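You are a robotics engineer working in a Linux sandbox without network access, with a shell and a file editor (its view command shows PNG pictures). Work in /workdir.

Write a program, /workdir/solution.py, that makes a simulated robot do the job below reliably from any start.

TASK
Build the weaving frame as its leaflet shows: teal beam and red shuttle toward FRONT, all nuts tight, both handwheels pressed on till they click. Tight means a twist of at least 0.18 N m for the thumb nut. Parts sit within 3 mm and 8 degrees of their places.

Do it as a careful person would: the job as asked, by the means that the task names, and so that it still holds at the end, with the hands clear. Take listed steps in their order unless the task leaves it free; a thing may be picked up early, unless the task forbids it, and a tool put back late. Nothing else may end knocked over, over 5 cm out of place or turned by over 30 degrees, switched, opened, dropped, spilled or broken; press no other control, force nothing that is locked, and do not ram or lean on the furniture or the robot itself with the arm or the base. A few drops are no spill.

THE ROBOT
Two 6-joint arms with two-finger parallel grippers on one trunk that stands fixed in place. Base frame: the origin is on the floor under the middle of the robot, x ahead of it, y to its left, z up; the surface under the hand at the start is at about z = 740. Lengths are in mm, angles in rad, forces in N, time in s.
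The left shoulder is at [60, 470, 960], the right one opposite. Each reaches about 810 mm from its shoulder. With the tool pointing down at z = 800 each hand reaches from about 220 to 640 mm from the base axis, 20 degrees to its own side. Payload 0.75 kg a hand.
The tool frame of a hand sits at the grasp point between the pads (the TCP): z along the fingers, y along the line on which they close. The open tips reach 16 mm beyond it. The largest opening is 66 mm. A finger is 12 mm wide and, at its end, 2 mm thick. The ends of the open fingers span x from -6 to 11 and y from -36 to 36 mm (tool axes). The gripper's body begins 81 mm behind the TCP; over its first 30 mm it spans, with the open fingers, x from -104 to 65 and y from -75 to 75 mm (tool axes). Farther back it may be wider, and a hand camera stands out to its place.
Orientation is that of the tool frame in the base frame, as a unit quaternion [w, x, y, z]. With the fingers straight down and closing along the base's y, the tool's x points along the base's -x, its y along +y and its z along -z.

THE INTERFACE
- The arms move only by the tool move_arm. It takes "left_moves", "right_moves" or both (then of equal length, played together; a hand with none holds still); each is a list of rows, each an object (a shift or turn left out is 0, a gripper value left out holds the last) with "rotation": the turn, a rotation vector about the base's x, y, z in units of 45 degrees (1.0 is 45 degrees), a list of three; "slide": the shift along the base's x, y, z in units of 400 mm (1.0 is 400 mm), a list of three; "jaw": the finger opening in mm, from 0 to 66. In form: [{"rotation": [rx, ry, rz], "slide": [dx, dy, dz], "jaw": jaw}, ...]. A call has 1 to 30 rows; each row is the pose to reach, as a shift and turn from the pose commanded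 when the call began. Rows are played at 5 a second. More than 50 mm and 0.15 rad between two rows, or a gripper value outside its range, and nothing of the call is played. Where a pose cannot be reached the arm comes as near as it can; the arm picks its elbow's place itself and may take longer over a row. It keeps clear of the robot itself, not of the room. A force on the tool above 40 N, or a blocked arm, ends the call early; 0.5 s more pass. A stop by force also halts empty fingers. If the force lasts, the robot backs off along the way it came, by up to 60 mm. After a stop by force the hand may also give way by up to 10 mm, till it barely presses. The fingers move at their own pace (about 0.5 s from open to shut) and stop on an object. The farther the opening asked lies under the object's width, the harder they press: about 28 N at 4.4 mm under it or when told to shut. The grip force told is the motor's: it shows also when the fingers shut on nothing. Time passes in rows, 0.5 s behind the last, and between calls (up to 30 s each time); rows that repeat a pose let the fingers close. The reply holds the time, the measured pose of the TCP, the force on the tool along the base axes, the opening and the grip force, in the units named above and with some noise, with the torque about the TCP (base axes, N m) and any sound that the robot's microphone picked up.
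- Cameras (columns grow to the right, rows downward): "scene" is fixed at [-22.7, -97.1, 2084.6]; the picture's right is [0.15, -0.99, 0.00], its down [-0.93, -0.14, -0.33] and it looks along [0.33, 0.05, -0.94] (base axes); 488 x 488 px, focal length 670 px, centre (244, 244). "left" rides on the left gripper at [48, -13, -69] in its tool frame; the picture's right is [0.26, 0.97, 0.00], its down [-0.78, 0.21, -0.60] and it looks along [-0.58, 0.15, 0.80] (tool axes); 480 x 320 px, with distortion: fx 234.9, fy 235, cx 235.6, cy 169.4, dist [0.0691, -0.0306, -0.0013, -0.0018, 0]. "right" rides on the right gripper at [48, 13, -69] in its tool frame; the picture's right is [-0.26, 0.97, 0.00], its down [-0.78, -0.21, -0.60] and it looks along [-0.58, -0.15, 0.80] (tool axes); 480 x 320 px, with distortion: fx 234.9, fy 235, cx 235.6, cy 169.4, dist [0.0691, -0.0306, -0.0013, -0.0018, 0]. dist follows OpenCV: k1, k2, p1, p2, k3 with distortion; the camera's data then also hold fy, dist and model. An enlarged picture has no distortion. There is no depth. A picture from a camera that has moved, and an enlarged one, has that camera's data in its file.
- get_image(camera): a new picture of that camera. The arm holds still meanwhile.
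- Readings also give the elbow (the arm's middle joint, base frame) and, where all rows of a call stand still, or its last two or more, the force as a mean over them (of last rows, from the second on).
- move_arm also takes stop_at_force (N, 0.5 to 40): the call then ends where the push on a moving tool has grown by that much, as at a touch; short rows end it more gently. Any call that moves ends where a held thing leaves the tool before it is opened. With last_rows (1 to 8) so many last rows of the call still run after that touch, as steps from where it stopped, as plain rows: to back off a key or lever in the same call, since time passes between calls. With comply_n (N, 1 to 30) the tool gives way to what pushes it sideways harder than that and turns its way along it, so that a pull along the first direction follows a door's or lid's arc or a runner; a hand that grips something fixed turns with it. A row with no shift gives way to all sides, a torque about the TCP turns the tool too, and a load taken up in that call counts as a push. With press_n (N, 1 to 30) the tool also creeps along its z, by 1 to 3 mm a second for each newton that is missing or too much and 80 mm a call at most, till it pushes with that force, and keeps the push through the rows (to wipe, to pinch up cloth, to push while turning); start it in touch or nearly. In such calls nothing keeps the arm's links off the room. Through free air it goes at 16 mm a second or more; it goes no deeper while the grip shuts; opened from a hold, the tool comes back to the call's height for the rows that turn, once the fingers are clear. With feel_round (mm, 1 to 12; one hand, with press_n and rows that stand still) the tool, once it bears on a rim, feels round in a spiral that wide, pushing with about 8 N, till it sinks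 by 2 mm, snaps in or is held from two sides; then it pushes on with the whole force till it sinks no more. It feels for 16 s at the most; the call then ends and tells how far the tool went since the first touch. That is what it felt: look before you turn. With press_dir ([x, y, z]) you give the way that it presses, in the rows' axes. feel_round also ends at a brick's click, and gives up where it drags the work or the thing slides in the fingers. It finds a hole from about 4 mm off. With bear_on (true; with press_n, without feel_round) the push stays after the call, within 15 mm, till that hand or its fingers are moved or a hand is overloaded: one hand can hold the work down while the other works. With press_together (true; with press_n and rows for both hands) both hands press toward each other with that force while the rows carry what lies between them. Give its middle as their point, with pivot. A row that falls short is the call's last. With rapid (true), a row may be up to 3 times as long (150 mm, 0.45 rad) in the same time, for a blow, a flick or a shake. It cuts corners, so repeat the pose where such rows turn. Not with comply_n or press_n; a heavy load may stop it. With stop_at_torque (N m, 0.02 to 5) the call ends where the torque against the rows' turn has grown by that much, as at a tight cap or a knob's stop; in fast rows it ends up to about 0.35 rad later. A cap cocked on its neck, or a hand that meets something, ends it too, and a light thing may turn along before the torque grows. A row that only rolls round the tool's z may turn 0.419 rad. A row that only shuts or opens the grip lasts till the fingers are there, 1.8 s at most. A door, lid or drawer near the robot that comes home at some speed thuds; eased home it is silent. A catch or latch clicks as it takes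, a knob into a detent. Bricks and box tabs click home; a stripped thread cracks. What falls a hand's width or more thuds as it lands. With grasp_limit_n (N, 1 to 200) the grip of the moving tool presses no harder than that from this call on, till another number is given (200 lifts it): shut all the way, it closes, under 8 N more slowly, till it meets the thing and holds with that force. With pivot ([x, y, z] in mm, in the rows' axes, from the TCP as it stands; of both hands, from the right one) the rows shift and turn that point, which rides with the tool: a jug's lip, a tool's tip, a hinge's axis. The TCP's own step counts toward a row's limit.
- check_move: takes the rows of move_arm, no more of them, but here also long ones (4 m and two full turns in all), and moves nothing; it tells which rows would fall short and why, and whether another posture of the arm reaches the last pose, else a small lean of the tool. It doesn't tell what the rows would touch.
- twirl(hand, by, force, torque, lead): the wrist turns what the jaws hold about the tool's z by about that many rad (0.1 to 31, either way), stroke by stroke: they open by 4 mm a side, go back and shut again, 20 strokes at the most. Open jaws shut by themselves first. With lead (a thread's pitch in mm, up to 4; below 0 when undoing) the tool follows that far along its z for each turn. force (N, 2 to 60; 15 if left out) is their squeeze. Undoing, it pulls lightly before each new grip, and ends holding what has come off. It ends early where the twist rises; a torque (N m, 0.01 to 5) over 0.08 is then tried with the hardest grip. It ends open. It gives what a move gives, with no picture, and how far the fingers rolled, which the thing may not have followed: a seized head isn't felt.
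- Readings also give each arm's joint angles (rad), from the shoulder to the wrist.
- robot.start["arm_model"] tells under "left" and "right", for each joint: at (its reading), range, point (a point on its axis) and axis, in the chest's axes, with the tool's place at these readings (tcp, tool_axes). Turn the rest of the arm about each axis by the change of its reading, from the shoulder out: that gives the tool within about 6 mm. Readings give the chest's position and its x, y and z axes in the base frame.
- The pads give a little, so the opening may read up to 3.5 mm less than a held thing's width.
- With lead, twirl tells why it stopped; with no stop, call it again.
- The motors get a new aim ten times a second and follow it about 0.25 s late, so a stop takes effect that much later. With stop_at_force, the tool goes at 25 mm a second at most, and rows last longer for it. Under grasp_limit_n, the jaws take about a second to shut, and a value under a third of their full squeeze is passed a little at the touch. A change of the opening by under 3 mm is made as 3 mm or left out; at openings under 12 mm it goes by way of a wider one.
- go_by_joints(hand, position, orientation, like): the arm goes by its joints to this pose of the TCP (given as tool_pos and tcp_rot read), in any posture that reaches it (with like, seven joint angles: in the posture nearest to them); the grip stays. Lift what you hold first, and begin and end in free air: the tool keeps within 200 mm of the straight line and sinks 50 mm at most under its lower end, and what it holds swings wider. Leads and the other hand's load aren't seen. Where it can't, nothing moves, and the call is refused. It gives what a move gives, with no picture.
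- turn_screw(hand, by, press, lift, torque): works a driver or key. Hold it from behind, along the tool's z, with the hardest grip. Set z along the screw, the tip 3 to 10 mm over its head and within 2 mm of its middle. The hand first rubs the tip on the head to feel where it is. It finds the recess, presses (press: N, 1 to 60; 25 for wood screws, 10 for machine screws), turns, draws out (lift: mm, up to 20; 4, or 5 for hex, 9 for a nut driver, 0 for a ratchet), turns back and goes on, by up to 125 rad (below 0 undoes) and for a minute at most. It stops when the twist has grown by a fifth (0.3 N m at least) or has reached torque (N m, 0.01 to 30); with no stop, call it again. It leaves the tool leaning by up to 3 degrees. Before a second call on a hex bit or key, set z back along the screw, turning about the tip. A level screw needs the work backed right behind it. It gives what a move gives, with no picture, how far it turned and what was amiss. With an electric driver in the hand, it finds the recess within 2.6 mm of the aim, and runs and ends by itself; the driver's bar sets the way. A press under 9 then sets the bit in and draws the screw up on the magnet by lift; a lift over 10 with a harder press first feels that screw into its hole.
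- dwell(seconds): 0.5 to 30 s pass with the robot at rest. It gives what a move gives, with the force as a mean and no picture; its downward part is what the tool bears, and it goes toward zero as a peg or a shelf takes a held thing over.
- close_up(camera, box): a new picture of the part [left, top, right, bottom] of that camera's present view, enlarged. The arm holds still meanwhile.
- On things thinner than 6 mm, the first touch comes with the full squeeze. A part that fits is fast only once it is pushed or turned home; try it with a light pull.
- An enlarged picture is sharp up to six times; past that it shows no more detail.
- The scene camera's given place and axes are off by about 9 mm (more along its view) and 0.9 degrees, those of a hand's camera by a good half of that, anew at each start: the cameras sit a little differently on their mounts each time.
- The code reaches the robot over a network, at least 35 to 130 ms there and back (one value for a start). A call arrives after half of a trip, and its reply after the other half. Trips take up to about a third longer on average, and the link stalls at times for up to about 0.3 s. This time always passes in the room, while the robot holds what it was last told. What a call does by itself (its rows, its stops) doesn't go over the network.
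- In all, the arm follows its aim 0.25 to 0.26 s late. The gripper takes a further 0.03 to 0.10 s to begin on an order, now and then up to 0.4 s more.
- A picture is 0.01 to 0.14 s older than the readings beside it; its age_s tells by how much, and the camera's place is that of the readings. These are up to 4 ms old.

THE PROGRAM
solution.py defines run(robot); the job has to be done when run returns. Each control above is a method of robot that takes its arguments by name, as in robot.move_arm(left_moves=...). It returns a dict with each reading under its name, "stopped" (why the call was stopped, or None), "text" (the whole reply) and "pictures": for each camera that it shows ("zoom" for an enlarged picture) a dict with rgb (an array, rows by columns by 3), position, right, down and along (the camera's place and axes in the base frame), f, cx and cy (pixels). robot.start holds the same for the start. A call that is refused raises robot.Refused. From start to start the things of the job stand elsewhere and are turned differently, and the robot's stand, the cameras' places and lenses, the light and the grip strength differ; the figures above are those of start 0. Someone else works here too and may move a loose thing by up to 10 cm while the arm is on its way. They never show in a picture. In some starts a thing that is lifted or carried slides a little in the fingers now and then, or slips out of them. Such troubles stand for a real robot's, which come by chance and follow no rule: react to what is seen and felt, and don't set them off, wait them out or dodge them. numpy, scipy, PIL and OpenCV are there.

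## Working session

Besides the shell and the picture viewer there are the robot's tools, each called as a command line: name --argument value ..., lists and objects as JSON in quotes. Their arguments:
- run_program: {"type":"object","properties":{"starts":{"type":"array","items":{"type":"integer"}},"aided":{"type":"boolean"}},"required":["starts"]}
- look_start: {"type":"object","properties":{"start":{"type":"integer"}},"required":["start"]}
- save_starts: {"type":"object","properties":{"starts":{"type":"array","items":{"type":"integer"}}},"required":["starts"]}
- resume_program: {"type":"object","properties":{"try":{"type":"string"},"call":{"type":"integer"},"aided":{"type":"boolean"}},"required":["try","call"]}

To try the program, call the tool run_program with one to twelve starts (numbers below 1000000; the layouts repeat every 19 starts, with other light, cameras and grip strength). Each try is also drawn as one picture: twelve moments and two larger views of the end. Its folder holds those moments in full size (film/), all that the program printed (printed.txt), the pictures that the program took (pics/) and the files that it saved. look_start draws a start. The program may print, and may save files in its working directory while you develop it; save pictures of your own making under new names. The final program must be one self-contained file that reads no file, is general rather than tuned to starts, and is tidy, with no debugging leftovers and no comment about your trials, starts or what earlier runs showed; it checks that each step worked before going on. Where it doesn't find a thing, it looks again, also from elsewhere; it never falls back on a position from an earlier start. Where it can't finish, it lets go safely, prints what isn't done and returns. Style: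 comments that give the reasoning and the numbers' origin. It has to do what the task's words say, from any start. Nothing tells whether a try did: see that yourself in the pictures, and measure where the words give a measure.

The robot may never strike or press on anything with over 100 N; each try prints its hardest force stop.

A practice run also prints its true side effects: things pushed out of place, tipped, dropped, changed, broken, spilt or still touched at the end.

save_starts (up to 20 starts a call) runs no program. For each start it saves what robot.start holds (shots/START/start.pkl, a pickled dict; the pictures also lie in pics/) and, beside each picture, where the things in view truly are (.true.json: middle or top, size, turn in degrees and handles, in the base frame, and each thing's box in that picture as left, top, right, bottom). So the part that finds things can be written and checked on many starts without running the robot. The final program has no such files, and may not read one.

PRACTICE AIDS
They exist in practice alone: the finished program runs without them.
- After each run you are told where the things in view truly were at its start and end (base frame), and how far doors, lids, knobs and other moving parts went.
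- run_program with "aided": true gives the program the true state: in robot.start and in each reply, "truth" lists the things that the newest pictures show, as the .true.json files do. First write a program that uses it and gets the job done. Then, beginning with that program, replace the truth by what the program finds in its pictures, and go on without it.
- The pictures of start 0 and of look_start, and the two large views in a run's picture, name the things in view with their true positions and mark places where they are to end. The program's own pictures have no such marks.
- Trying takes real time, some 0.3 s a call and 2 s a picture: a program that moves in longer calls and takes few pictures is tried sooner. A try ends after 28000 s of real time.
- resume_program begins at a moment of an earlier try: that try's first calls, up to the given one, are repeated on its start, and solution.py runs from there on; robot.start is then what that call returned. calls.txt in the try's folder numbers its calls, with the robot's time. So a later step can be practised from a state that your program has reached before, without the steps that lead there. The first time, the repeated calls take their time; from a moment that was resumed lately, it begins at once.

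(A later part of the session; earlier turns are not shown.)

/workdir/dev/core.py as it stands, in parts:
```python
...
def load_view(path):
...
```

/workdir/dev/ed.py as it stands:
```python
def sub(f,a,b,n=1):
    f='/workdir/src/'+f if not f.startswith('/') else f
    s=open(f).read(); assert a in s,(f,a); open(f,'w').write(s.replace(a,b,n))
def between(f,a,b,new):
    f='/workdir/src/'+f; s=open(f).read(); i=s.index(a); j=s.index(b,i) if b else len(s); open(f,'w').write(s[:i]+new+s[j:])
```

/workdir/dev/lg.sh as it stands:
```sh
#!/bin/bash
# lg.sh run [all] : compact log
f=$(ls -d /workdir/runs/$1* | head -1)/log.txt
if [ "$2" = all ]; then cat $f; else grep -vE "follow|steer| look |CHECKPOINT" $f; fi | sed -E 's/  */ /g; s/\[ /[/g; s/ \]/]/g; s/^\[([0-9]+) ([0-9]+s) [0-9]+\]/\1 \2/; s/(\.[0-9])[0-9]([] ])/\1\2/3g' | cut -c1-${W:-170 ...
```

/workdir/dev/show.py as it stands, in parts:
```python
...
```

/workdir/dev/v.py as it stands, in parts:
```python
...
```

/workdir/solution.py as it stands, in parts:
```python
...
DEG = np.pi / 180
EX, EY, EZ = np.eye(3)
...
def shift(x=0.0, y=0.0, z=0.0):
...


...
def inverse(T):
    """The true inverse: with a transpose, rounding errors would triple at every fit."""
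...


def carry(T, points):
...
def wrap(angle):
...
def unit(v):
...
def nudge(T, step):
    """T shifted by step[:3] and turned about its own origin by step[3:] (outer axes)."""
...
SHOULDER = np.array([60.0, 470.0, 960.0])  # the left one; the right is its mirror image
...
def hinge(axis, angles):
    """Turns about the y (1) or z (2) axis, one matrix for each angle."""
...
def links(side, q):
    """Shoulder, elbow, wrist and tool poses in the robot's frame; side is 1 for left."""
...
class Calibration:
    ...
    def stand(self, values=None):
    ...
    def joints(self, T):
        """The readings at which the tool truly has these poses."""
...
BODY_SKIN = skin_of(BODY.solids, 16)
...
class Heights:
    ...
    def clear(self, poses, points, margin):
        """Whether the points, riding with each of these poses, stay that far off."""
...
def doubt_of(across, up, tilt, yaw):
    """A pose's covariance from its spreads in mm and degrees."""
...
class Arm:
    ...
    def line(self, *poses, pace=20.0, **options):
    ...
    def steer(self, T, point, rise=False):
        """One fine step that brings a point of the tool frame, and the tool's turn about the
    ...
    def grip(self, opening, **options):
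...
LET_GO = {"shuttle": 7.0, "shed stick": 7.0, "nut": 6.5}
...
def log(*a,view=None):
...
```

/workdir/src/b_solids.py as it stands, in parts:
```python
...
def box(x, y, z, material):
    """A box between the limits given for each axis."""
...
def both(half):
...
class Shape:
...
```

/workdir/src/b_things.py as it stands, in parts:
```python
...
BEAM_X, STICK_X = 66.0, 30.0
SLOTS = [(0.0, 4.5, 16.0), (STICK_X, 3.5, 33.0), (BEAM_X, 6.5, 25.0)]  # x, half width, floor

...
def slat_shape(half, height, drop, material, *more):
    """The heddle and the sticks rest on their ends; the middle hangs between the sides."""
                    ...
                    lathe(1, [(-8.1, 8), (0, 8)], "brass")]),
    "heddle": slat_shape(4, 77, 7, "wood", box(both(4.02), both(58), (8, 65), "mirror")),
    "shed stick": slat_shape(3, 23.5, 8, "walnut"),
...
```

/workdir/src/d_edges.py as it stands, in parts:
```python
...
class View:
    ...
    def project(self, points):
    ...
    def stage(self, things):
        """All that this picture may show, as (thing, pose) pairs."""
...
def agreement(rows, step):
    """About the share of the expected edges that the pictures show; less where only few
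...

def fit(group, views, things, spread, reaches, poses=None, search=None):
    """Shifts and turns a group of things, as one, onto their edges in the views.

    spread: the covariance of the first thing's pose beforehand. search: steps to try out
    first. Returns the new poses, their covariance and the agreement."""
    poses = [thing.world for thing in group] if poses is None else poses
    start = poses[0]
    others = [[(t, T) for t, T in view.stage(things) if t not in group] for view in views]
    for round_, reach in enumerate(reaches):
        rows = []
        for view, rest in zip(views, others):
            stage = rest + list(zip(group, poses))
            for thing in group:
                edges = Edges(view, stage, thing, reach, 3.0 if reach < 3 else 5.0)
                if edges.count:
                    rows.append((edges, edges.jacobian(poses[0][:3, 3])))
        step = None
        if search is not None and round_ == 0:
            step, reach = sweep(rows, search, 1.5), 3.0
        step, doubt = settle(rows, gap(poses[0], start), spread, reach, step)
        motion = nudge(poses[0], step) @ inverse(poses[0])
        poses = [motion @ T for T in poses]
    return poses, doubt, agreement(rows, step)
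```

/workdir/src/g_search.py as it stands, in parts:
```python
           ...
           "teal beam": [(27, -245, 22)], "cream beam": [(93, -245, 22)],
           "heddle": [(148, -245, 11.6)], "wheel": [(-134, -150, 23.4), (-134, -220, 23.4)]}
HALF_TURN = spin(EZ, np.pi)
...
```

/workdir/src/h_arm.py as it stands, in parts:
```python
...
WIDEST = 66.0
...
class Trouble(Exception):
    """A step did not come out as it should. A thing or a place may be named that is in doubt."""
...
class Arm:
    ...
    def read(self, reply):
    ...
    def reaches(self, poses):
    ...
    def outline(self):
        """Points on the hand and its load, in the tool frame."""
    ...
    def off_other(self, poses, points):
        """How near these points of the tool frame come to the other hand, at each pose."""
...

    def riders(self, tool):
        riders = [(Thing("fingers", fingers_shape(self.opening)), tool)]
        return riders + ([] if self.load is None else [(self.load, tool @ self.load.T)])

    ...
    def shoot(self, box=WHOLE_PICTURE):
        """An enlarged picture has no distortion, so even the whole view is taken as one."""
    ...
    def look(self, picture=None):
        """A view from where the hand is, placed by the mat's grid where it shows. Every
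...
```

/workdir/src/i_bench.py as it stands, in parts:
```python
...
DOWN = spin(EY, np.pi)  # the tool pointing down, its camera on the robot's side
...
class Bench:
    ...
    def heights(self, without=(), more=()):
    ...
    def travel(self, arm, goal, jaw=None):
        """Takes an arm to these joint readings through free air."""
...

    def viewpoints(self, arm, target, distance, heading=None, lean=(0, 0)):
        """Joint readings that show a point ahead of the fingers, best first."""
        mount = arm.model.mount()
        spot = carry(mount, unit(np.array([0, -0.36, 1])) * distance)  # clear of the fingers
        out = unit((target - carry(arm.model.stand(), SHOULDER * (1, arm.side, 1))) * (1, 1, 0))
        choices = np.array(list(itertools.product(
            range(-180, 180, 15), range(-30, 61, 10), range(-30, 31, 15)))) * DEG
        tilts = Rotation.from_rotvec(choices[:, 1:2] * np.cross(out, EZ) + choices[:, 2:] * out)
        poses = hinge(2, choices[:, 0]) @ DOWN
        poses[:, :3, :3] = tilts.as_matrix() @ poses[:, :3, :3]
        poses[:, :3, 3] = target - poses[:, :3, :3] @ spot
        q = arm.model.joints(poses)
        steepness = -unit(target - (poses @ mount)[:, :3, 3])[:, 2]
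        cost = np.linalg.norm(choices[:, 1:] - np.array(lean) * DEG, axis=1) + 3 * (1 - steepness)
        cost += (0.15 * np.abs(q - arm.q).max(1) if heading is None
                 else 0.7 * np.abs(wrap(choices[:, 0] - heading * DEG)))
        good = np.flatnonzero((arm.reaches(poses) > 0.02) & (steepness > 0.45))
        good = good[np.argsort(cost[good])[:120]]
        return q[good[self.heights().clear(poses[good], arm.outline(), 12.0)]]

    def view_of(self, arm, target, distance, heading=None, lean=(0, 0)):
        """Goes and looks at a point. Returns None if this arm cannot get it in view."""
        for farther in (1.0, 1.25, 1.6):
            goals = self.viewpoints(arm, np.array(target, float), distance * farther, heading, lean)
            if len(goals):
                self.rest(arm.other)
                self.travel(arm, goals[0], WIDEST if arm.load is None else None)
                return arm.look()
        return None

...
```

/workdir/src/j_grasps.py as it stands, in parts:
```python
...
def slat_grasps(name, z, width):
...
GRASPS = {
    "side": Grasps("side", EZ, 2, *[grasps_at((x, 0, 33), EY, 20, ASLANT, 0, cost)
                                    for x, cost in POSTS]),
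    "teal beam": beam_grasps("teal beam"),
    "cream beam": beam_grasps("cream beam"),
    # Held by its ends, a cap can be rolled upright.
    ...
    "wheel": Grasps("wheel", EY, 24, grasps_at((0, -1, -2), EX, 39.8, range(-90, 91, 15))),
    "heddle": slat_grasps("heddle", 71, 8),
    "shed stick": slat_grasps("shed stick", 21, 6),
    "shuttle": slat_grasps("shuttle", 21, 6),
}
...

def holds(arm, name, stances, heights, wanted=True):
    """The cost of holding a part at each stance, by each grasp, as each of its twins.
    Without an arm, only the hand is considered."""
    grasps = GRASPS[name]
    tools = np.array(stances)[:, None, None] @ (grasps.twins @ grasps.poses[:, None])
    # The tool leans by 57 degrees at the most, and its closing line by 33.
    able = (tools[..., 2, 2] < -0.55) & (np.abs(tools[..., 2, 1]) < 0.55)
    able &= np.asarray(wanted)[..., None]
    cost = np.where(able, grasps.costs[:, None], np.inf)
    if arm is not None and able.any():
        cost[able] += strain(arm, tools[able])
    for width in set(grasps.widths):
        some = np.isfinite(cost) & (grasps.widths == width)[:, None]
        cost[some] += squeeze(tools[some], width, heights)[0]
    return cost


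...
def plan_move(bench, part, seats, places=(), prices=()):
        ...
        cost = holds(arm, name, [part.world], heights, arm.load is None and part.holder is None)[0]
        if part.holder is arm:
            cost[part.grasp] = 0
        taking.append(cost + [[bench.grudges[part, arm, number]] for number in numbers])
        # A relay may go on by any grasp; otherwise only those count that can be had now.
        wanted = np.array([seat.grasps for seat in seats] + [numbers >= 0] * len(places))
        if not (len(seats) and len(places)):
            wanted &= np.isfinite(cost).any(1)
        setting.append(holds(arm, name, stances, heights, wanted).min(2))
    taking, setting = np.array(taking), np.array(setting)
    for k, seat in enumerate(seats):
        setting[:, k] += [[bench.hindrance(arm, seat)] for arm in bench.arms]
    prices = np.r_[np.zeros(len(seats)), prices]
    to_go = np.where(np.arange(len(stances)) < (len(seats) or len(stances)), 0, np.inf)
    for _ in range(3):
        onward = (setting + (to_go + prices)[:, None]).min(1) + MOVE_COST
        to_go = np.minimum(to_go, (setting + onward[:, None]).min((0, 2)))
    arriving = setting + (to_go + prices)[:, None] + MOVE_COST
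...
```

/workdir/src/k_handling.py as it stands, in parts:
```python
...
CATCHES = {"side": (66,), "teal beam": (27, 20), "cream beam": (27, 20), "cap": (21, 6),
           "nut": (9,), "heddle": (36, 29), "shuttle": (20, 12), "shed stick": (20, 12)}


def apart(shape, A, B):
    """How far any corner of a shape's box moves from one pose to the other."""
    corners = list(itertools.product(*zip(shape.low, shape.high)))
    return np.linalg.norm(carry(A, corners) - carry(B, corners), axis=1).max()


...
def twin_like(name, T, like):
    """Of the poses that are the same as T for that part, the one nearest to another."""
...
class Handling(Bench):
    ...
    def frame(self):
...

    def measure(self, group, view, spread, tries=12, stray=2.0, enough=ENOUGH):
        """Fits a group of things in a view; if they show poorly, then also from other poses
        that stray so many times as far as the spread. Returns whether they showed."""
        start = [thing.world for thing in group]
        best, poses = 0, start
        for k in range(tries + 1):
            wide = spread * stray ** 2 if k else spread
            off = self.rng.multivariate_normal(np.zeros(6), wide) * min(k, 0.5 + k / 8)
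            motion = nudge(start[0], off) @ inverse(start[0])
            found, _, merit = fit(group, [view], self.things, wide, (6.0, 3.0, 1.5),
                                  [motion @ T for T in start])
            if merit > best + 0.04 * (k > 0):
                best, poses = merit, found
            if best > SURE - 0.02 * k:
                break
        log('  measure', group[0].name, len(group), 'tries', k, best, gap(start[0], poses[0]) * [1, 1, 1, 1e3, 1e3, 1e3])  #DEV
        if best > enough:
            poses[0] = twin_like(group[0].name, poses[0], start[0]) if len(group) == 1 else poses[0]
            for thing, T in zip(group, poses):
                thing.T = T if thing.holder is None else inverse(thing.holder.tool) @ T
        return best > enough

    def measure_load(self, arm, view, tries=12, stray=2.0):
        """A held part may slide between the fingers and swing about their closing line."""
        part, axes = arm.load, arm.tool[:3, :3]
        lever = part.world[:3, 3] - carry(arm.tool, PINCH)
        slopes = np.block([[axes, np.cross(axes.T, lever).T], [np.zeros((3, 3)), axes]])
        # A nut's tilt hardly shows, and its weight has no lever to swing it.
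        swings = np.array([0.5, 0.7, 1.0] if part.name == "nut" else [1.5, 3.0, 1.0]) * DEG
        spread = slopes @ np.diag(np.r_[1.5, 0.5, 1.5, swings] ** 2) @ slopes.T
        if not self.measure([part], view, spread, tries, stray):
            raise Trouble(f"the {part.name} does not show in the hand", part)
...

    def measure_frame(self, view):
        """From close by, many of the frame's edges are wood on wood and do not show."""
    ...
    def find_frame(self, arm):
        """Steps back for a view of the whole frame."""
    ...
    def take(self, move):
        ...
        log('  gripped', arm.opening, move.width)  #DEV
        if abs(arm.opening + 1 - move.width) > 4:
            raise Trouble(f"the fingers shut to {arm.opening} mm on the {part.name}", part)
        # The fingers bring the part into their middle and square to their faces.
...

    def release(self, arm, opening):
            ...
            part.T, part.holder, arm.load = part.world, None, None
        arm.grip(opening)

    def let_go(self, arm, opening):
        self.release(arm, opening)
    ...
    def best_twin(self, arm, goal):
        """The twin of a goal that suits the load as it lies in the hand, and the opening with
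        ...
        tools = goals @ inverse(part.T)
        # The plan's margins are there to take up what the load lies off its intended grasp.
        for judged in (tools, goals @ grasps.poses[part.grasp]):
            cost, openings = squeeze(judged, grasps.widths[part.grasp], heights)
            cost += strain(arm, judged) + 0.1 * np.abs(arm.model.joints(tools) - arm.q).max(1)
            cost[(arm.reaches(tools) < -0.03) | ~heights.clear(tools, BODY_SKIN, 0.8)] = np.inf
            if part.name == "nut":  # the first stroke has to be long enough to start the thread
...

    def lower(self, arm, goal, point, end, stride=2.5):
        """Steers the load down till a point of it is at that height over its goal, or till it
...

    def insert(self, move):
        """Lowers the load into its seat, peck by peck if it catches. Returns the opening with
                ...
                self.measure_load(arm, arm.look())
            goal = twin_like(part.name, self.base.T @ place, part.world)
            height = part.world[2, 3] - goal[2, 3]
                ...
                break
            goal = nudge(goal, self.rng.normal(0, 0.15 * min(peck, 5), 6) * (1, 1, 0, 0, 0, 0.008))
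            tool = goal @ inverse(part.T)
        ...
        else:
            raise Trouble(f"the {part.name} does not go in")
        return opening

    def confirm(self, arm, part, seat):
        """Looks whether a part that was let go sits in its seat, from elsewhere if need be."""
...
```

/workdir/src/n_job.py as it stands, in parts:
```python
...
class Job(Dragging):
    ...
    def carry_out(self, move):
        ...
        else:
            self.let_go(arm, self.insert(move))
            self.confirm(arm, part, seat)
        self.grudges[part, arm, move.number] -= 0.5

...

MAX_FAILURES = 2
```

```bash
cd /workdir/dev; python - <<'E'
from ed import *
import re
f='d_edges.py'
sub(f,'''def fit(group, views, things, spread, reaches, poses=None, search=None):''','''def fit(group, views, things, spread, reaches, poses=None, search=None, start=None):''')
sub(f,'''    spread: the covariance of the first thing's pose beforehand. search: steps to try out
    first. Returns the new poses, their covariance and the agreement."""''','''    start, spread: the first thing's pose beforehand and its covariance. poses: where to begin.
    search: steps to try out first. Returns the new poses, their covariance and the agreement."""''')
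sub(f,"    start = poses[0]\n    others","    start = poses[0] if start is None else start\n    others")
f='k_handling.py'
sub(f,"def measure(self, group, view, spread","def measure(self, group, views, spread")
sub(f,'''"""Fits a group of things in a view; if''','''"""Fits a group of things in the views; if''')
sub(f,'''fit(group, [view], self.things, wide, (6.0, 3.0, 1.5),
                                  [motion @ T for T in start])''','''fit(group, views, self.things, wide, (6.0, 3.0, 1.5),
                                  [motion @ T for T in start], start=start[0])''')
sub(f,"def measure_load(self, arm, view, tries","def measure_load(self, arm, views, tries")
sub(f,"self.measure([part], view, spread, tries, stray)","self.measure([part], views, spread, tries, stray)")
for g in ('k_handling.py','l_fastening.py','m_dragging.py','n_job.py'):
    p='/workdir/src/'+g; s=open(p).read()
    s=re.sub(r"(self\.measure\((?:\[\w+\]|self\.frame)), (view|close|arm\.look\(\)),",r"\1, [\2],",s)
    s=re.sub(r"(self\.measure_load\(arm), (view|arm\.look\(\))([,)])",r"\1, [\2]\3",s)
    open(p,'w').write(s)
between(f,'''    def insert(self, move):''','''            goal = twin_like(part.name, self.base.T @ place''','''    def watch(self, arm):
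        """A hand's camera sees a slat that it holds only edge-on, so the other one comes to
        look at it from the side. Returns whether it could."""
        other, T = arm.other, arm.load.world
        target = carry(T, (0, 0, 0)) - 15 * EZ
        q, poses = (np.concatenate(v) for v in zip(*[self.outlooks(other, target, far)[:2]
                                                     for far in (190, 230, 280)]))
        cameras = (poses @ other.model.mount())[:, :3, 3]
        sight = unit(target - cameras) @ T[:3, :3]
        cost = (np.linalg.norm(target - cameras, axis=1) / 150 + 0.15 * np.abs(q - other.q).max(1)
                + 4 * np.linalg.norm(np.abs(sight) - (0.62, 0.35, 0.7), axis=1))
        cost[other.off_other_arm(q) < 130] = np.inf
        best = np.argsort(cost)[:min(np.isfinite(cost).sum(), 150)]
        best = best[self.heights().clear(poses[best], other.outline(), 12.0)]
        best = best[other.off_other(poses[best], other.outline()) > 60]
        log('  watch', len(best), cost[best[:1]], sight[best[:1]])  #DEV
        if len(best):
            self.travel(other, q[best[0]], WIDEST)
        return len(best) > 0

    def measure_both(self, arm, watched):
        """Measures the frame and the load over it. Returns whether the frame showed."""
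        views = [arm.other.look()] * watched if watched else []
        views.append(arm.look())
        shows = [self.measure_frame(view) for view in views]
        if watched and all(shows):
            # The cameras differ by half a millimetre; the frame brings them to agree.
            seen = fit(self.frame, views[:1], self.things, doubt_of(0.7, 0.3, 0.04, 0.3), (3.0, 1.5))
            views[0].T = self.base.T @ inverse(seen[0][0]) @ views[0].T
        self.measure_load(arm, views)
        return any(shows)

    def insert(self, move):
        """Lowers the load into its seat, peck by peck if it catches. Returns the opening with
        which to let go, and the arm that has the better view of it."""
        arm, part, seat = move.arm, move.part, move.seat
        catches, floor = CATCHES[part.name], LET_GO.get(part.name, 0)
        goal, opening = self.best_twin(arm, self.base.T @ seat.last_held)
        place = shift(z=-floor) @ inverse(self.base.T) @ goal
        over = shift(z=catches[0] + 20) @ place @ inverse(part.T)
        self.travel(arm, arm.model.joints(self.base.T @ over))
        watched = part.name in SLATS and self.watch(arm)
        for peck in range(10):
            # The hand and its load may hide nearly all of the frame.
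            if not self.measure_both(arm, watched) and peck == 0:
                self.find_frame(arm)
                self.travel(arm, arm.model.joints(self.base.T @ over))
                watched = watched and self.watch(arm)
                self.measure_both(arm, watched)
            if watched:  #DEV
                v = arm.other.look()  #DEV
                for end in (-70, 70):  #DEV
                    u = v.project(carry(part.world, (0, end, 5))).clip((45, 30), (435, 290))  #DEV
                    arm.other.shoot([int(u[0] - 45), int(u[1] - 30), int(u[0] + 45), int(u[1] + 30)])  #DEV
''')
sub(f,"[arm.other.look()] * watched if watched else []","[arm.other.look()] if watched else []")
sub(f,'''            raise Trouble(f"the {part.name} does not go in")
        return opening
''','''            raise Trouble(f"the {part.name} does not go in")
        return opening, arm.other if watched else arm
''')
sub(f,'''

def apart(shape''','''SLATS = ("heddle", "shuttle", "shed stick")


def apart(shape''')
sub('n_job.py','''            self.let_go(arm, self.insert(move))
            self.confirm(arm, part, seat)
''','''            opening, witness = self.insert(move)
            self.let_go(arm, opening)
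            self.confirm(witness, part, seat)
''')
f='i_bench.py'
between(f,'    def viewpoints(self','    def view_of(self','''    def outlooks(self, arm, target, distance):
        """The joint readings and tool poses that show a point ahead of the fingers, with the
        heading and the two leans of each, and how steeply it looks down."""
        mount = arm.model.mount()
        spot = carry(mount, unit(np.array([0, -0.36, 1])) * distance)  # clear of the fingers
        out = unit((target - carry(arm.model.stand(), SHOULDER * (1, arm.side, 1))) * (1, 1, 0))
        choices = np.array(list(itertools.product(
            range(-180, 180, 15), range(-30, 61, 10), range(-30, 31, 15)))) * DEG
        tilts = Rotation.from_rotvec(choices[:, 1:2] * np.cross(out, EZ) + choices[:, 2:] * out)
        poses = hinge(2, choices[:, 0]) @ DOWN
        poses[:, :3, :3] = tilts.as_matrix() @ poses[:, :3, :3]
        poses[:, :3, 3] = target - poses[:, :3, :3] @ spot
        steepness = -unit(target - (poses @ mount)[:, :3, 3])[:, 2]
        good = (arm.reaches(poses) > 0.02) & (steepness > 0.45)
        return arm.model.joints(poses)[good], poses[good], choices[good], steepness[good]

    def viewpoints(self, arm, target, distance, heading=None, lean=(0, 0)):
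        """Joint readings that show a point, best first."""
        q, poses, choices, steepness = self.outlooks(arm, target, distance)
        cost = np.linalg.norm(choices[:, 1:] - np.array(lean) * DEG, axis=1) + 3 * (1 - steepness)
        cost += (0.15 * np.abs(q - arm.q).max(1) if heading is None
                 else 0.7 * np.abs(wrap(choices[:, 0] - heading * DEG)))
        good = np.argsort(cost)[:120]
        return q[good[self.heights().clear(poses[good], arm.outline(), 12.0)]]

''')
f='h_arm.py'
sub(f,'''    def riders(self, tool):''','''    def off_other_arm(self, q):
        """How near the middle lines of the two forearms and wrists come, at these readings."""
        def spine(arm, q):
            _, elbow, wrist, tool = (T[..., :3, 3] for T in links(arm.side, q))
            return np.r_[np.linspace(elbow, wrist, 5), np.linspace(wrist, tool, 5)[1:3]]

        return np.linalg.norm(spine(self, q)[:, :, None] - spine(self.other, self.other.q), axis=3).min((0, 2))

    def riders(self, tool):''')
sub('n_job.py','MAX_FAILURES = 2','MAX_FAILURES = 0')
E
cd ..; grep -n "self.measure(\|measure_load(" src/*.py | cut -c1-130 | grep -v "\[view\]\|\[arm.look()\]"; ls runs/043*/state; dev/res.sh 043 839; python -c "import ast;ast.parse(open('solution.py').read())"
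```

```text
src/k_handling.py:94:    def measure_load(self, arm, views, tries=12, stray=2.0):
src/k_handling.py:102:        if not self.measure([part], views, spread, tries, stray):
src/k_handling.py:254:        self.measure_load(arm, views)
src/n_job.py:149:            if close is None or not self.measure([part], [close], doubt_of(2, 2, 4, 4), 30, 3):
1005.pkl
1009.pkl
774.pkl
804.pkl
839.pkl
956.pkl
965.pkl
981.pkl
043_start8 839
```

resume_program --try "043_start8" --call 839

```text
start 8: the program ran to its end; ended at 1349 s after 70 calls; force stops 0; side effects: sl shuttle is still touched; picture: runs/044_start8/film.png
truly, at the start (base frame, mm): frame base middle [415.0, 20.0, 790.0], turned -90.0 degrees; frame side middle [420.0, 175.0, 771.0], turned -91.0 degrees; frame side middle [420.0, 237.0, 771.0], turned -89.0 degrees; teal cloth beam middle [407.0, -232.0, 771.0], turned 0.0 degrees; cream warp beam middle [473.0, -232.0, 771.0], turned 0.0 degrees; bearing cap middle [320.0, 298.0, 760.0], turned -103.0 degrees; bearing cap middle [505.0, 404.0, 750.0], turned 76.0 degrees; bearing cap middle [397.0, 361.0, 760.0], turned 168.0 degrees; bearing cap middle [523.0, 290.0, 759.0], turned -51.0 degrees; heddle middle [528.0, -225.0, 796.0], turned -90.0 degrees; shed stick middle [352.0, -225.0, 773.0], turned -90.0 degrees; red stick shuttle middle [305.0, -225.0, 773.0], turned -90.0 degrees; handwheel middle [246.0, -130.0, 772.0], turned -161.0 degrees; handwheel middle [246.0, -200.0, 772.0], turned -161.0 degrees; thumb nut middle [255.0, 290.0, 757.0], turned -90.0 degrees; thumb nut middle [255.0, 228.0, 757.0], turned -90.0 degrees
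truly, at the end (base frame, mm): frame base middle [331.0, 27.0, 790.0], turned -102.0 degrees; frame side middle [316.0, -42.0, 787.0], turned -102.0 degrees; frame side middle [347.0, 95.0, 787.0], turned -102.0 degrees; teal cloth beam middle [265.0, 34.0, 796.0], turned -11.0 degrees; cream warp beam middle [394.0, 6.0, 796.0], turned -11.0 degrees; bearing cap middle [238.0, -25.0, 813.0], turned 78.0 degrees; bearing cap middle [394.0, -60.0, 813.0], turned -99.0 degrees; bearing cap middle [268.0, 111.0, 813.0], turned 77.0 degrees; bearing cap middle [424.0, 78.0, 813.0], turned -102.0 degrees; heddle middle [332.0, 27.0, 816.0], turned -103.0 degrees; shed stick middle [352.0, -225.0, 773.0], turned -90.0 degrees; red stick shuttle middle [192.0, -353.0, 1010.0], turned -179.0 degrees; handwheel middle [377.0, -76.0, 796.0], turned 167.0 degrees; handwheel middle [247.0, -48.0, 796.0], turned 167.0 degrees; thumb nut middle [410.0, -62.0, 830.0], turned -22.0 degrees; thumb nut middle [439.0, 75.0, 830.0], turned 8.0 degrees
the fingers shut to 9.9 mm on the shuttle
END False ['shuttle', 'shed stick']
```

```bash
cd /workdir; W=150 dev/lg.sh 044 | head -120
```

```text
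839 0s MOVE heddle right 2.22 to [0. 0.] lean [0. -0.26 -0.9]
842 1273s measure heddle 1 tries 6 0.64 [-1.63 -0.1 -0.1 -0.8 30.4 -0.5]
842 1273s odd 0.0
845 1277s reached [-0.29 -0.74 -0.0]
846 1278s gripped 6.8 8
848 1279s measure heddle 1 tries 4 0.68 [0.91 -0.8 -0.8 -11.9 -11.4 3.6]
849 1284s watch 27 [1.91] [[-0.61 0.3 -0.7]]
853 1292s measure base 15 tries 0 0.84 [0.75 0.0 -0.0 0.1 -0.1 0.1]
853 1292s measure base 15 tries 0 0.86 [0.26 -0.4 -0.0 0.0 0.2 0.0]
853 1292s measure heddle 1 tries 5 0.65 [-1.24 0.6 0.9 20.1 19.1 4.6]
856 1292s peck 0 height 54.46 True [6.94 -2.5 -54.4 -18.6 -21.0 -13.2]
873 1308s lowered 26.98 of 24 owed 10.37 [-0.6 0.3 -26.9 9.8 -13.0 -1.1] [-3.6 -8.5 7.8]
875 1308s measure base 15 tries 0 0.85 [0.08 0.4 -0.1 0.0 -0.3 1.1]
875 1308s measure base 15 tries 0 0.73 [0.02 -0.1 0. 0.0 0.3 -0.4]
875 1308s measure heddle 1 tries 3 0.69 [-0.03 1.1 0.2 14.9 1.7 -0.5]
878 1308s peck 1 height 27.47 False [-0.93 -0.8 -27.4 -4.5 -14.5 -0.6]
880 1311s lowered 21.92 of 24 owed 0 [1.48 0.0 -21.9 1.3 -25.2 -0.5] [-2.1 -3.3 0.1]
881 1312s lowered 6.25 of 0 owed 0.0 [0.27 -0.9 -6.2 3.3 -8.6 1.9] [-1.5 -0.7 10.4]
883 1312s measure base 15 tries 0 0.82 [-0.74 0.2 -0.1 0.0 -0.4 2.0]
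883 1312s measure base 15 tries 0 0.71 [0.71 -0.2 0.0 -0.0 0.1 -2.4]
883 1312s measure heddle 1 tries 4 0.69 [-0.71 0.6 0.1 6.7 10.2 0.6]
886 1312s peck 2 height 6.74 False [0.68 -1.8 -6.7 -3.0 -19.1 2.6]
887 1315s lowered 5.66 of 24 owed 0.0 [1.03 0.5 -5.6 -0.4 -12.9 2.7] [2.3 4.9 -1.4]
890 1317s lowered 0.11 of 0 owed 1.44 [0.8 -0.6 -0.1 -0.5 6.1 -0.9] [-1.2 -1.0 3.5]
892 1317s measure base 15 tries 0 0.84 [-0.58 0.1 -0.0 0.1 -0.2 -0.6]
892 1317s measure base 15 tries 0 0.72 [0.59 -0.1 0.0 0.0 0.1 1.1]
892 1317s measure heddle 1 tries 3 0.7 [-0.54 -0.15 -0.4 -2.7 5.3 -6.7]
895 1317s peck 3 height -0.38 False [0.94 -1.2 0.3 3.2 1.1 5.2]
898 1322s measure base 15 tries 0 0.83 [-0.59 0.2 0.0 -0.0 -0.4 0.9]
898 1322s measure heddle 1 tries 0 0.77 [0.96 0.6 -0.6 -1.3 -14.3 -7.3]
898 1322s SEATED? heddle True 1.8 [0.96 0.61 -0.6 -1.3 -14.3 -7.3]
898 1322s MOVE shuttle right 3.49 to [-30. 0.] lean [0. 0. -1.]
903 1339s measure shuttle 1 tries 6 0.64 [1.25 -0.8 0.6 -4.9 -61.6 1.6]
903 1339s odd 7.09
907 1344s reached [0.82 0.9 -0.02]
908 1345s gripped 9.9 6
908 1345s TROUBLE the fingers shut to 9.9 mm on the shuttle
908 1345s END False ['shuttle', 'shed stick']
```

```bash
cd /workdir/dev; grep -E "look" ../runs/044*/log.txt | cut -c1-40 | tr '\n' ' '; python v.py 044 6 15 16 s=1.5; cp ../pics/a.png ../pics/b.png; ls ../runs/044*/pics | grep png | tr '\n' ' '
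```

```text
[842 1273s 246] #1 look right True [-0.2 [848 1279s 254] #2 look right True [-0.2 [852 1292s 268] #3 look left False [ -0. [853 1292s 269] #4 look right True [ 0.4 [854 1292s 271] #5 look left False [ -0. [874 1308s 299] #6 look left False [ -0. [875 1308s 299] #7 look right True [ 0.  [876 1308s 302] #8 look left False [ -0. [882 1312s 313] #9 look left True [-0.4  [883 1312s 313] #10 look right True [ 0. [884 1312s 317] #11 look left True [-0.3 [891 1317s 328] #12 look left True [-0.2 [892 1317s 329] #13 look right True [ 0. [893 1317s 332] #14 look left True [-0.3 [898 1322s 339] #15 look left True [ 0.  [903 1339s 351] #16 look right True [-0. 915_zoom.png 918_zoom.png 924_zoom.png 929_zoom.png 930_zoom.png 931_zoom.png 932_zoom.png 933_zoom.png 951_zoom.png 952_zoom.png 953_zoom.png 954_zoom.png 955_zoom.png 959_zoom.png 960_zoom.png 961_zoom.png 962_zoom.png 963_zoom.png 968_zoom.png 969_zoom.png 970_zoom.png 971_zoom.png 972_zoom.png 975_zoom.png 980_zoom.png 
```

View /workdir/pics/b.png

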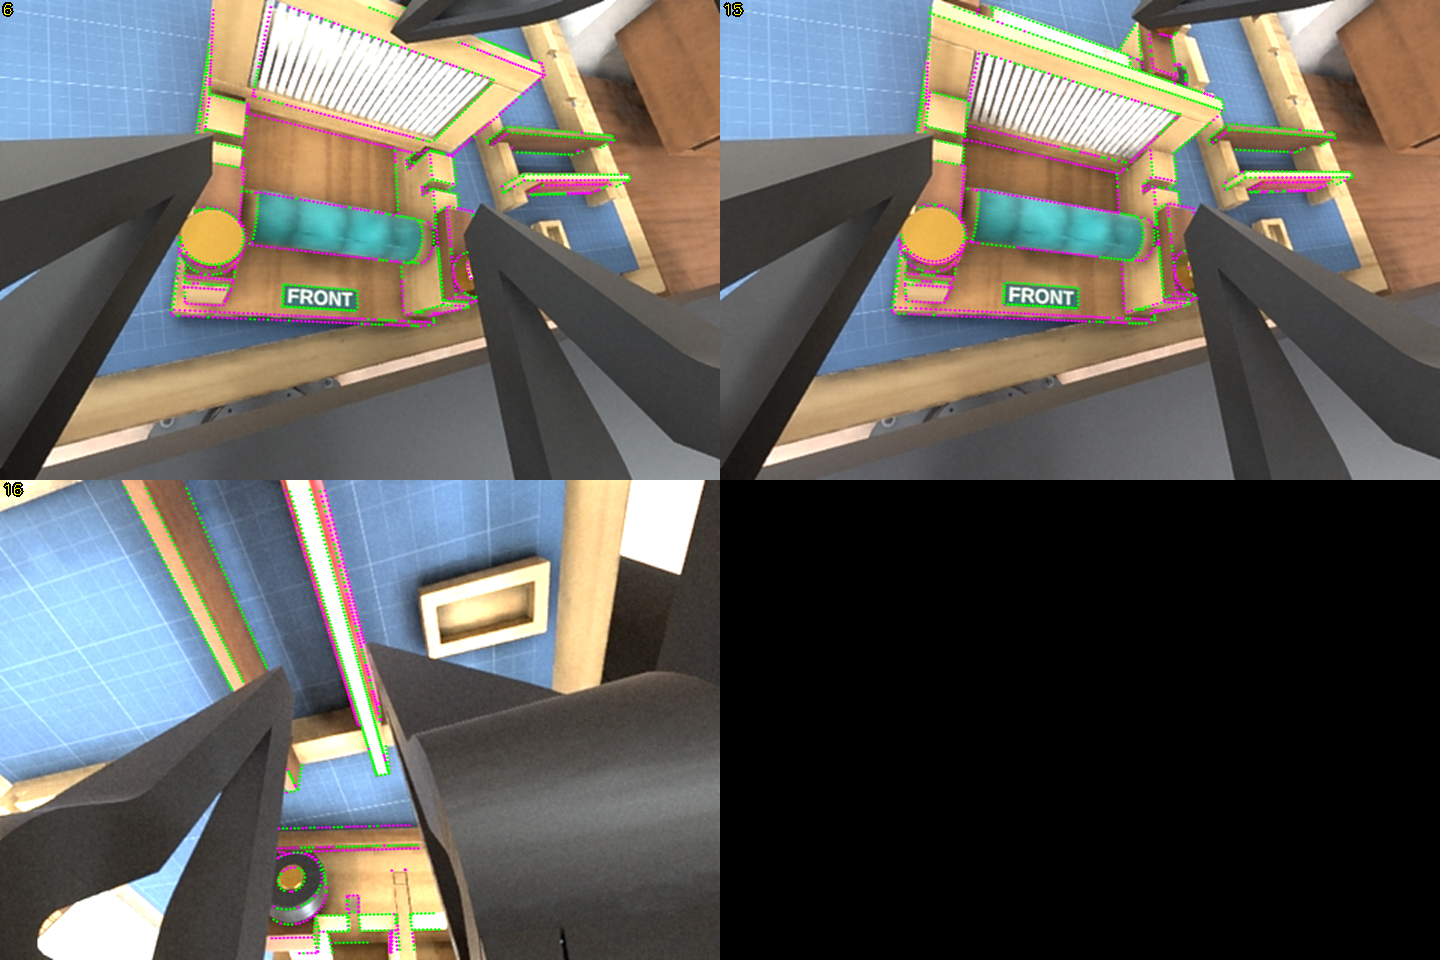

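```bash
cd /workdir; python - <<'E'
import cv2,numpy as np,glob
r=glob.glob('runs/044*')[0]
ims=[cv2.resize(cv2.imread(f'{r}/pics/{n}_zoom.png'),(540,360)) for n in (932,933,954,955)]
cv2.imwrite('pics/a.png',np.vstack([np.hstack(ims[:2]),np.hstack(ims[2:])]))
E
grep -E "steer|follow" runs/044*/log.txt | sed -n 16,45p | cut -c1-170 | sed -E 's/  */ /g'
```

```text
[863 1300s 280] steer [-0.99 -1. -1.42 0.59 -3.75 -2.63] [ 4.6 -9.94 -0.65 7.23 -6.28 0.94] [-0.3 -1.3 1.2]
[864 1301s 283] steer [-0.94 -0.95 -1.5 0.85 -4.18 -2.54] [ 4.68 -8.45 -0.47 7.69 -4.11 2.9 ] [ 0.61 -1.3 3.2 ]
[865 1302s 284] steer [ 2.04 0.67 -0.93 8.97 -16.19 -2.13] [ 4.58 -11.65 0.03 2.22 -10.44 5.05] [-1.2 -1.2 0.41]
[866 1302s 285] steer [ 0.48 0.02 -2. 5.97 -13.12 5.22] [ 5.2 -10.84 -0.28 1.18 -9.65 -0.03] [ 0.7 -1. 1.2]
[867 1303s 286] steer [ 0.25 -0.62 -2. 4.67 -11.86 5. ] [ 4.73 -9.39 -0.47 0.75 -8.36 -3.83] [-0.6 -0.6 1.7]
[868 1304s 288] steer [-0.38 -0.18 -2. 8.48 -9.62 2.27] [ 4.44 -11.1 -0.42 2.97 -6.57 -5.33] [-0.7 -1.1 0.7]
[869 1305s 289] steer [-0.59 -0.5 -2. 7.37 -9.57 2.64] [ 4.71 -8.86 -0.23 3.11 -5.78 -7.04] [-2.2 -3.29 3.21]
[870 1306s 292] steer [-0.99 -0.4 -1.86 7.28 -7.95 -4.88] [ 5.53 -6.11 -0.21 3.07 -5.15 -0.26] [-0.7 -2.59 3.61]
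[871 1306s 294] steer [ -0.62 0.41 -2. 9.83 -10.22 -4.19] [ 5.98 -3.99 -0.66 4.13 -6.82 2.59] [-2.91 -5.59 4.02]
[872 1307s 296] steer [ -0.61 0.42 -2. 9.92 -10.27 -4.19] [ 5.98 -1.13 -0.69 6.1 -8.47 4.94] [-3.6 -6.48 6.42]
[878 1308s 304] steer [ -1.01 -0.87 5. -4.52 -14.55 -2.47] [ 7.15 -2.16 7.39 6.41 -15.93 5.73] [-3.6 -8.58 7.82]
[879 1310s 306] steer [ 0.5 -0.53 -2. -5.18 -19.8 -0.96] [ 7.43 -36.87 4.48 2.22 -10. 7.87] [ 0.7 1.2 -1.5]
[881 1312s 312] follow right 5 [-0.43 -1.26 -2.28 3.38 -8.62 1.91] [-1.57 -0.78 10.41]
[886 1312s 318] steer [ 0.72 -1.16 5. -3.03 -19.15 4.01] [ 4.4 -8.09 2.34 -1.91 -4.72 6.07] [-1.57 -0.78 10.41]
[888 1315s 323] follow right 1 [ 0.96 -0.08 2.03 -2.65 1.19 1.16] [ 2.02 6.69 -1.62]
[888 1315s 323] steer [ 0.85 -0.3 -2.5 -2.65 1.19 1.16] [ 4.3 -34.49 -1. -2.36 -2.4 6. ] [ 2.02 6.69 -1.62]
[889 1316s 325] steer [ 0.61 -0.54 -1.65 -0.58 7.18 -1.1 ] [ 1.37 -7.21 -2.25 2.42 -1.29 2.9 ] [-1.4 -1.29 0.51]
[897 1322s 339] follow right 6 [-2.92 0.72 1.22 5.14 5.5 0.13] [ 0.19 -0.7 -1.8 ]
[900 1331s 345] follow left 36 [ 1.39 -0.81 -0.52 1.27 -1.47 -9.72] [-1.21 -0.3 -1.59]
[902 1339s 350] follow right 36 [-0.38 0.02 -2.8 4.75 0.38 -1.93] [ 2.6 1.89 -1.31]
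[904 1341s 352] follow right 5 [-1.1 -0.14 0.14 4.22 0.57 4.55] [-0.1 -0.7 1.7]
[904 1341s 352] steer [-0.86 -0.08 -3.87 4.22 0.57 4.55] [ 1.75 -4.4 -1. -3.47 -2.4 6. ] [-0.1 -0.7 1.7]
[905 1342s 353] steer [-0.32 0.46 -4.3 4.56 0.54 3.7 ] [ 2.1 -3.45 -5.18 0.33 4.7 0.82] [1.41 0.1 1.5 ]
[906 1343s 353] steer [ 0.55 0.98 -1.31 9.65 -4.29 2.41] [ 1.48 -5.12 -5.03 2.78 0.93 -2.74] [0.01 0.3 1.5 ]
[909 1349s 361] follow right 19 [ 1.21 -0.86 -0.04 -4.47 3.19 -6.37] [1.61 0.9 1.69]
```

View /workdir/pics/a.png

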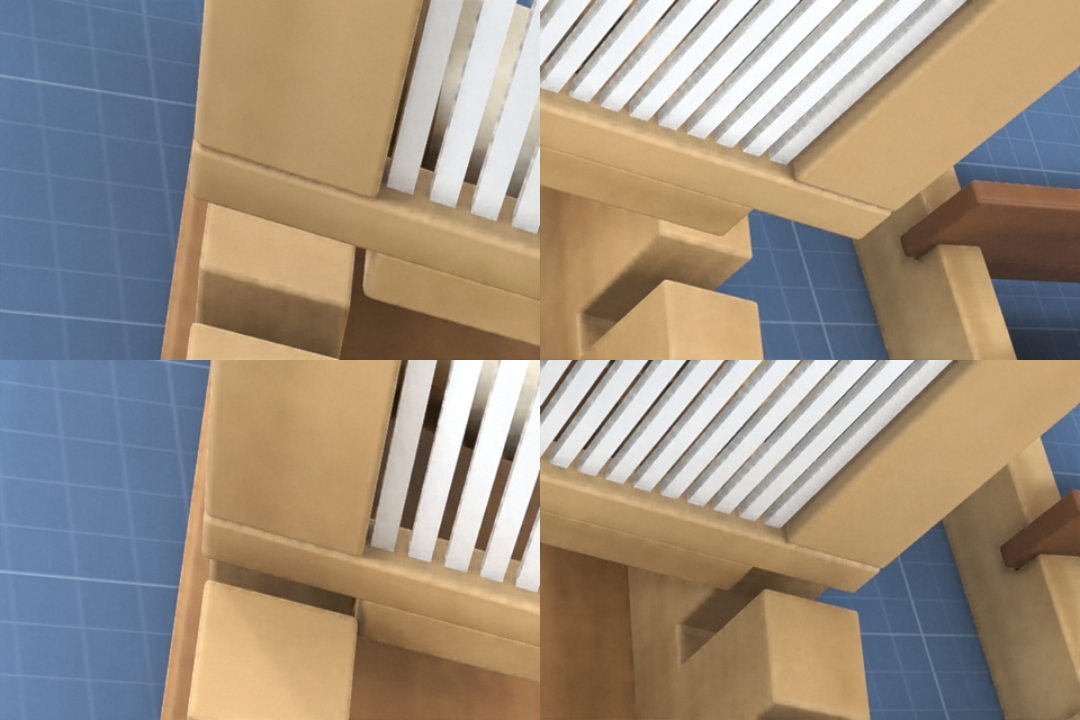

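```bash
cd /workdir/dev; cat core.py | head -40; cat > t46.py <<'E'
from core import *
run=glob.glob('/workdir/runs/044*')[0]
vs=[load_view(f'{run}/views/{n:03d}.pkl') for n in (3,6,9,12,15)]
def shape(z0,drop,top,w0,w1,wy,half=4,sh=59):
    return Shape([box(both(half),both(80),(z0,top),'wood'),box(both(half),both(sh),(-drop,z0),'wood'),box(both(half+.02),both(wy),(w0,w1),'mirror')])
def merit(p):
    tot=[]
    for v in vs:
        t,T=[(t,T) for t,T in v.stage(v.things) if t.name=='heddle'][0]
        t.shape=shape(*p)
        P,_,m=fit([t],[v],v.things,doubt_of(1,1,1,.5),(4.,3.,1.5),[T]); tot.append(m)
    return np.mean(tot)
p=[0,7,77,8,65,58,4,59]; best=merit(p); print(best)
for it in range(2):
  for k in range(8):
    for d in (-1,1):
        while True:
            q=list(p); q[k]+=d*(.5 if k==6 else 1); m=merit(q)
            if m>best+.002: best,p=m,q
            else: break
  print(p,best)
E
python t46.py
```

```text
import sys,os,pickle,time,json,glob
sys.path.insert(0,'/workdir/dev')
for f in sorted(glob.glob('/workdir/src/*.py')): exec(compile(open(f).read(),f,'exec'))
np.set_printoptions(suppress=True,linewidth=200)
def log(*a,view=None): print(*[round(float(x),2) if isinstance(x,(float,np.floating)) else np.round(x,2) if isinstance(x,np.ndarray) else x for x in a])
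from show import sheet
campose=camera_pose; VERBOSE=False
def load_view(path):
    d=pickle.load(open(path,'rb')); d['rgb']=cv2.imdecode(d['rgb'],1) if d['rgb'].ndim<3 else d['rgb']; v=View(dict(rgb=d['rgb'],f=d['f'],cx=d['centre'][0]+.5,cy=d['centre'][1]+.5),d['T'],d['tint'])
    v.riders=[(Thing(n,fingers_shape(w) if n=='fingers' else BODY if n=='body' else SHAPES[n],T),T) for n,T,w in d['riders']]; v.things=[Thing(n,SHAPES[n],T) for n,T in d.get('things',[])]; return v
def overlay(view,things,sc=2,only=None,gain=1):
    im=cv2.resize(np.clip(view.rgb*gain,0,255).astype(np.uint8),None,fx=sc,fy=sc,interpolation=cv2.INTER_CUBIC)
    st=view.stage(things)
    for t,_ in st:
        if only and t.name not in only or t.name in('table','body'): continue
        e=Edges(view,st,t,1.5,spacing=4./sc)
        if not e.count: continue
        off,w=e.nearest(np.zeros(e.count),1.3)
        for (u,v),ww in zip(view.project(e.points),w):
            cv2.circle(im,(int(round(((u+.5)*sc-.5)*16)),int(round(((v+.5)*sc-.5)*16))),12,(0,255,0) if ww>.25 else (255,0,255),-1,cv2.LINE_AA,4)
    return im
0.6800992517134752
[1, 6, 77, 9, 65, 60, 4, 59] 0.7692491911767251
[1, 4, 77, 9, 65, 60, 4, 59] 0.7809174866589685
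```

```bash
cd /workdir/dev; python - <<'E'
from ed import *
sub('b_things.py','(0.0, 4.5, 16.0)','(0.0, 4.5, 17.0)')
sub('b_things.py','slat_shape(4, 77, 7, "wood", box(both(4.02), both(58), (8, 65), "mirror"))','slat_shape(4, 76, 6, "wood", box(both(4.02), both(60), (8, 64), "mirror"))')
sub('g_search.py','(148, -245, 11.6)','(148, -245, 12.6)')
f='j_grasps.py'
sub(f,'slat_grasps("heddle", 71, 8)','slat_grasps("heddle", 70, 8)')
sub(f,'slat_grasps("shuttle", 21, 6)','slat_grasps("shuttle", 22, 6)')
sub(f,'''        setting.append(holds(arm, name, stances, heights, wanted).min(2))
''','''        cost = holds(arm, name, stances, heights, wanted)
        if part.holder is arm:
            tools = (np.array(stances)[:, None] @ GRASPS[name].twins @ inverse(part.T)).reshape(-1, 4, 4)
            cost[:, part.grasp][~bearable(arm, tools, heights).reshape(len(stances), -1)] = np.inf
        setting.append(cost.min(2))
''')
sub(f,'''def holds(arm''','''def bearable(arm, tools, heights):
    """The plan's margins are there to take up what a load lies off its intended grasp.
    Whether these true tool poses stay within them."""
    return (arm.reaches(tools) > -0.03) & heights.clear(tools, BODY_SKIN, 0.8)


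def holds(arm''')
f='k_handling.py'
sub(f,'''        # The plan's margins are there to take up what the load lies off its intended grasp.
''','')
sub(f,"cost[(arm.reaches(tools) < -0.03) | ~heights.clear(tools, BODY_SKIN, 0.8)] = np.inf","cost[~bearable(arm, tools, heights)] = np.inf")
sub(f,'"heddle": (36, 29)','"heddle": (34, 27)')
sub(f,'''        if abs(arm.opening + 1 - move.width) > 4:
''','''        # The tips may come down on the shuttle's yarn, which is 4.5 mm thicker than its wood.
        if not -4.5 < arm.opening - move.width < 3 + 3 * (part.name == "shuttle"):
''')
sub(f,'''        arm.grip(opening)

    def let_go''','''        arm.grip(max(opening, arm.opening + 4.5))

    def let_go''')
between(f,"            if watched:  #DEV","            goal = twin_like(part.name, self.base.T @ place","")
sub(f,"for peck in range(10):","for peck in range(14):")
sub(f,'''        watched = part.name in SLATS and self.watch(arm)
        for peck in range(14):
''','''        watched, stalled = False, False
        for peck in range(14):
            if peck == (0 if part.name in SLATS else 4):
                watched = self.watch(arm)
''')
between(f,'''            goal = nudge(goal, self.rng.normal''','''        else:
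            raise Trouble(f"the {part.name} does not go in")''','''            goal = nudge(goal, self.rng.normal(0, 0.12 * min(peck, 5), 6) * (1, 1, 0, 0, 0, 0.008))
            tool, depth = goal @ inverse(part.T), max(catches[-1] - 5, floor)
            if peck == 0 or tilted:
                arm.line(shift(z=max(height, catches[0] + 12)) @ tool, shift(z=catches[0] + 7) @ tool, pace=12)
            elif stalled:
                arm.steer(shift(z=height + 5) @ tool, part.T[:3, 3], rise=True)
            if peck and not tilted and height < catches[-1] - 3:  # it is seen to be in
                depth = floor
                if height > floor + 10:
                    arm.line(shift(z=floor + 4) @ tool, pace=8)
            stalled = self.lower(arm, goal, np.zeros(3), depth if depth > floor + 3 else floor, 2.0) > depth + 1.5
''')
sub('n_job.py','MAX_FAILURES = 0','MAX_FAILURES = 1')
E
cd ..; sed -n '/def insert/,/def confirm/p' src/k_handling.py; dev/res.sh 044 898 "[setattr(p,'T',shift(z=1)@p.T) for p in b.parts if p.name=='heddle']"; python -c "import ast;ast.parse(open('solution.py').read())"
```

```text
    def insert(self, move):
        """Lowers the load into its seat, peck by peck if it catches. Returns the opening with
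        which to let go, and the arm that has the better view of it."""
        arm, part, seat = move.arm, move.part, move.seat
        catches, floor = CATCHES[part.name], LET_GO.get(part.name, 0)
        goal, opening = self.best_twin(arm, self.base.T @ seat.last_held)
        place = shift(z=-floor) @ inverse(self.base.T) @ goal
        over = shift(z=catches[0] + 20) @ place @ inverse(part.T)
        self.travel(arm, arm.model.joints(self.base.T @ over))
        watched, stalled = False, False
        for peck in range(14):
            if peck == (0 if part.name in SLATS else 4):
                watched = self.watch(arm)
            # The hand and its load may hide nearly all of the frame.
            if not self.measure_both(arm, watched) and peck == 0:
                self.find_frame(arm)
                self.travel(arm, arm.model.joints(self.base.T @ over))
                watched = watched and self.watch(arm)
                self.measure_both(arm, watched)
            goal = twin_like(part.name, self.base.T @ place, part.world)
            height = part.world[2, 3] - goal[2, 3]
            tilted = apart(part.shape, part.world, shift(z=height) @ goal) > 3
            log('  peck', peck, 'height', height, tilted, gap(part.world, goal) * [1, 1, 1, 1e3, 1e3, 1e3])  #DEV
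            if height < floor + 1.5 and not tilted:
                break
            goal = nudge(goal, self.rng.normal(0, 0.12 * min(peck, 5), 6) * (1, 1, 0, 0, 0, 0.008))
            tool, depth = goal @ inverse(part.T), max(catches[-1] - 5, floor)
            if peck == 0 or tilted:
                arm.line(shift(z=max(height, catches[0] + 12)) @ tool, shift(z=catches[0] + 7) @ tool, pace=12)
            elif stalled:
                arm.steer(shift(z=height + 5) @ tool, part.T[:3, 3], rise=True)
            if peck and not tilted and height < catches[-1] - 3:  # it is seen to be in
                depth = floor
                if height > floor + 10:
                    arm.line(shift(z=floor + 4) @ tool, pace=8)
            stalled = self.lower(arm, goal, np.zeros(3), depth if depth > floor + 3 else floor, 2.0) > depth + 1.5
        else:
            raise Trouble(f"the {part.name} does not go in")
        return opening, arm.other if watched else arm

    def confirm(self, arm, part, seat):
044_start8 898
```

resume_program --try "044_start8" --call 898

```text
start 8: the program ran to its end; ended at 1595 s after 155 calls; force stops 0; side effects: sl stick is still touched; picture: runs/045_start8/film.png
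truly, at the start (base frame, mm): frame base middle [415.0, 20.0, 790.0], turned -90.0 degrees; frame side middle [420.0, 175.0, 771.0], turned -91.0 degrees; frame side middle [420.0, 237.0, 771.0], turned -89.0 degrees; teal cloth beam middle [407.0, -232.0, 771.0], turned 0.0 degrees; cream warp beam middle [473.0, -232.0, 771.0], turned 0.0 degrees; bearing cap middle [320.0, 298.0, 760.0], turned -103.0 degrees; bearing cap middle [505.0, 404.0, 750.0], turned 76.0 degrees; bearing cap middle [397.0, 361.0, 760.0], turned 168.0 degrees; bearing cap middle [523.0, 290.0, 759.0], turned -51.0 degrees; heddle middle [528.0, -225.0, 796.0], turned -90.0 degrees; shed stick middle [352.0, -225.0, 773.0], turned -90.0 degrees; red stick shuttle middle [305.0, -225.0, 773.0], turned -90.0 degrees; handwheel middle [246.0, -130.0, 772.0], turned -161.0 degrees; handwheel middle [246.0, -200.0, 772.0], turned -161.0 degrees; thumb nut middle [255.0, 290.0, 757.0], turned -90.0 degrees; thumb nut middle [255.0, 228.0, 757.0], turned -90.0 degrees
truly, at the end (base frame, mm): frame base middle [328.0, 50.0, 790.0], turned -102.0 degrees; frame side middle [313.0, -19.0, 787.0], turned -101.0 degrees; frame side middle [343.0, 118.0, 787.0], turned -102.0 degrees; teal cloth beam middle [262.0, 56.0, 796.0], turned -11.0 degrees; cream warp beam middle [391.0, 29.0, 796.0], turned -10.0 degrees; bearing cap middle [235.0, -2.0, 813.0], turned 79.0 degrees; bearing cap middle [391.0, -36.0, 813.0], turned -99.0 degrees; bearing cap middle [264.0, 133.0, 813.0], turned 77.0 degrees; bearing cap middle [421.0, 101.0, 813.0], turned -102.0 degrees; heddle middle [328.0, 50.0, 816.0], turned -102.0 degrees; shed stick middle [187.0, -355.0, 1013.0], turned 1.0 degrees; red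 stick shuttle middle [299.0, 56.0, 806.0], turned -102.0 degrees; handwheel middle [374.0, -53.0, 796.0], turned 167.0 degrees; handwheel middle [245.0, -25.0, 796.0], turned 168.0 degrees; thumb nut middle [407.0, -38.0, 830.0], turned -22.0 degrees; thumb nut middle [435.0, 99.0, 830.0], turned 8.0 degrees
the shed stick does not show in the hand
not to be found: base
END False ['shed stick']
```

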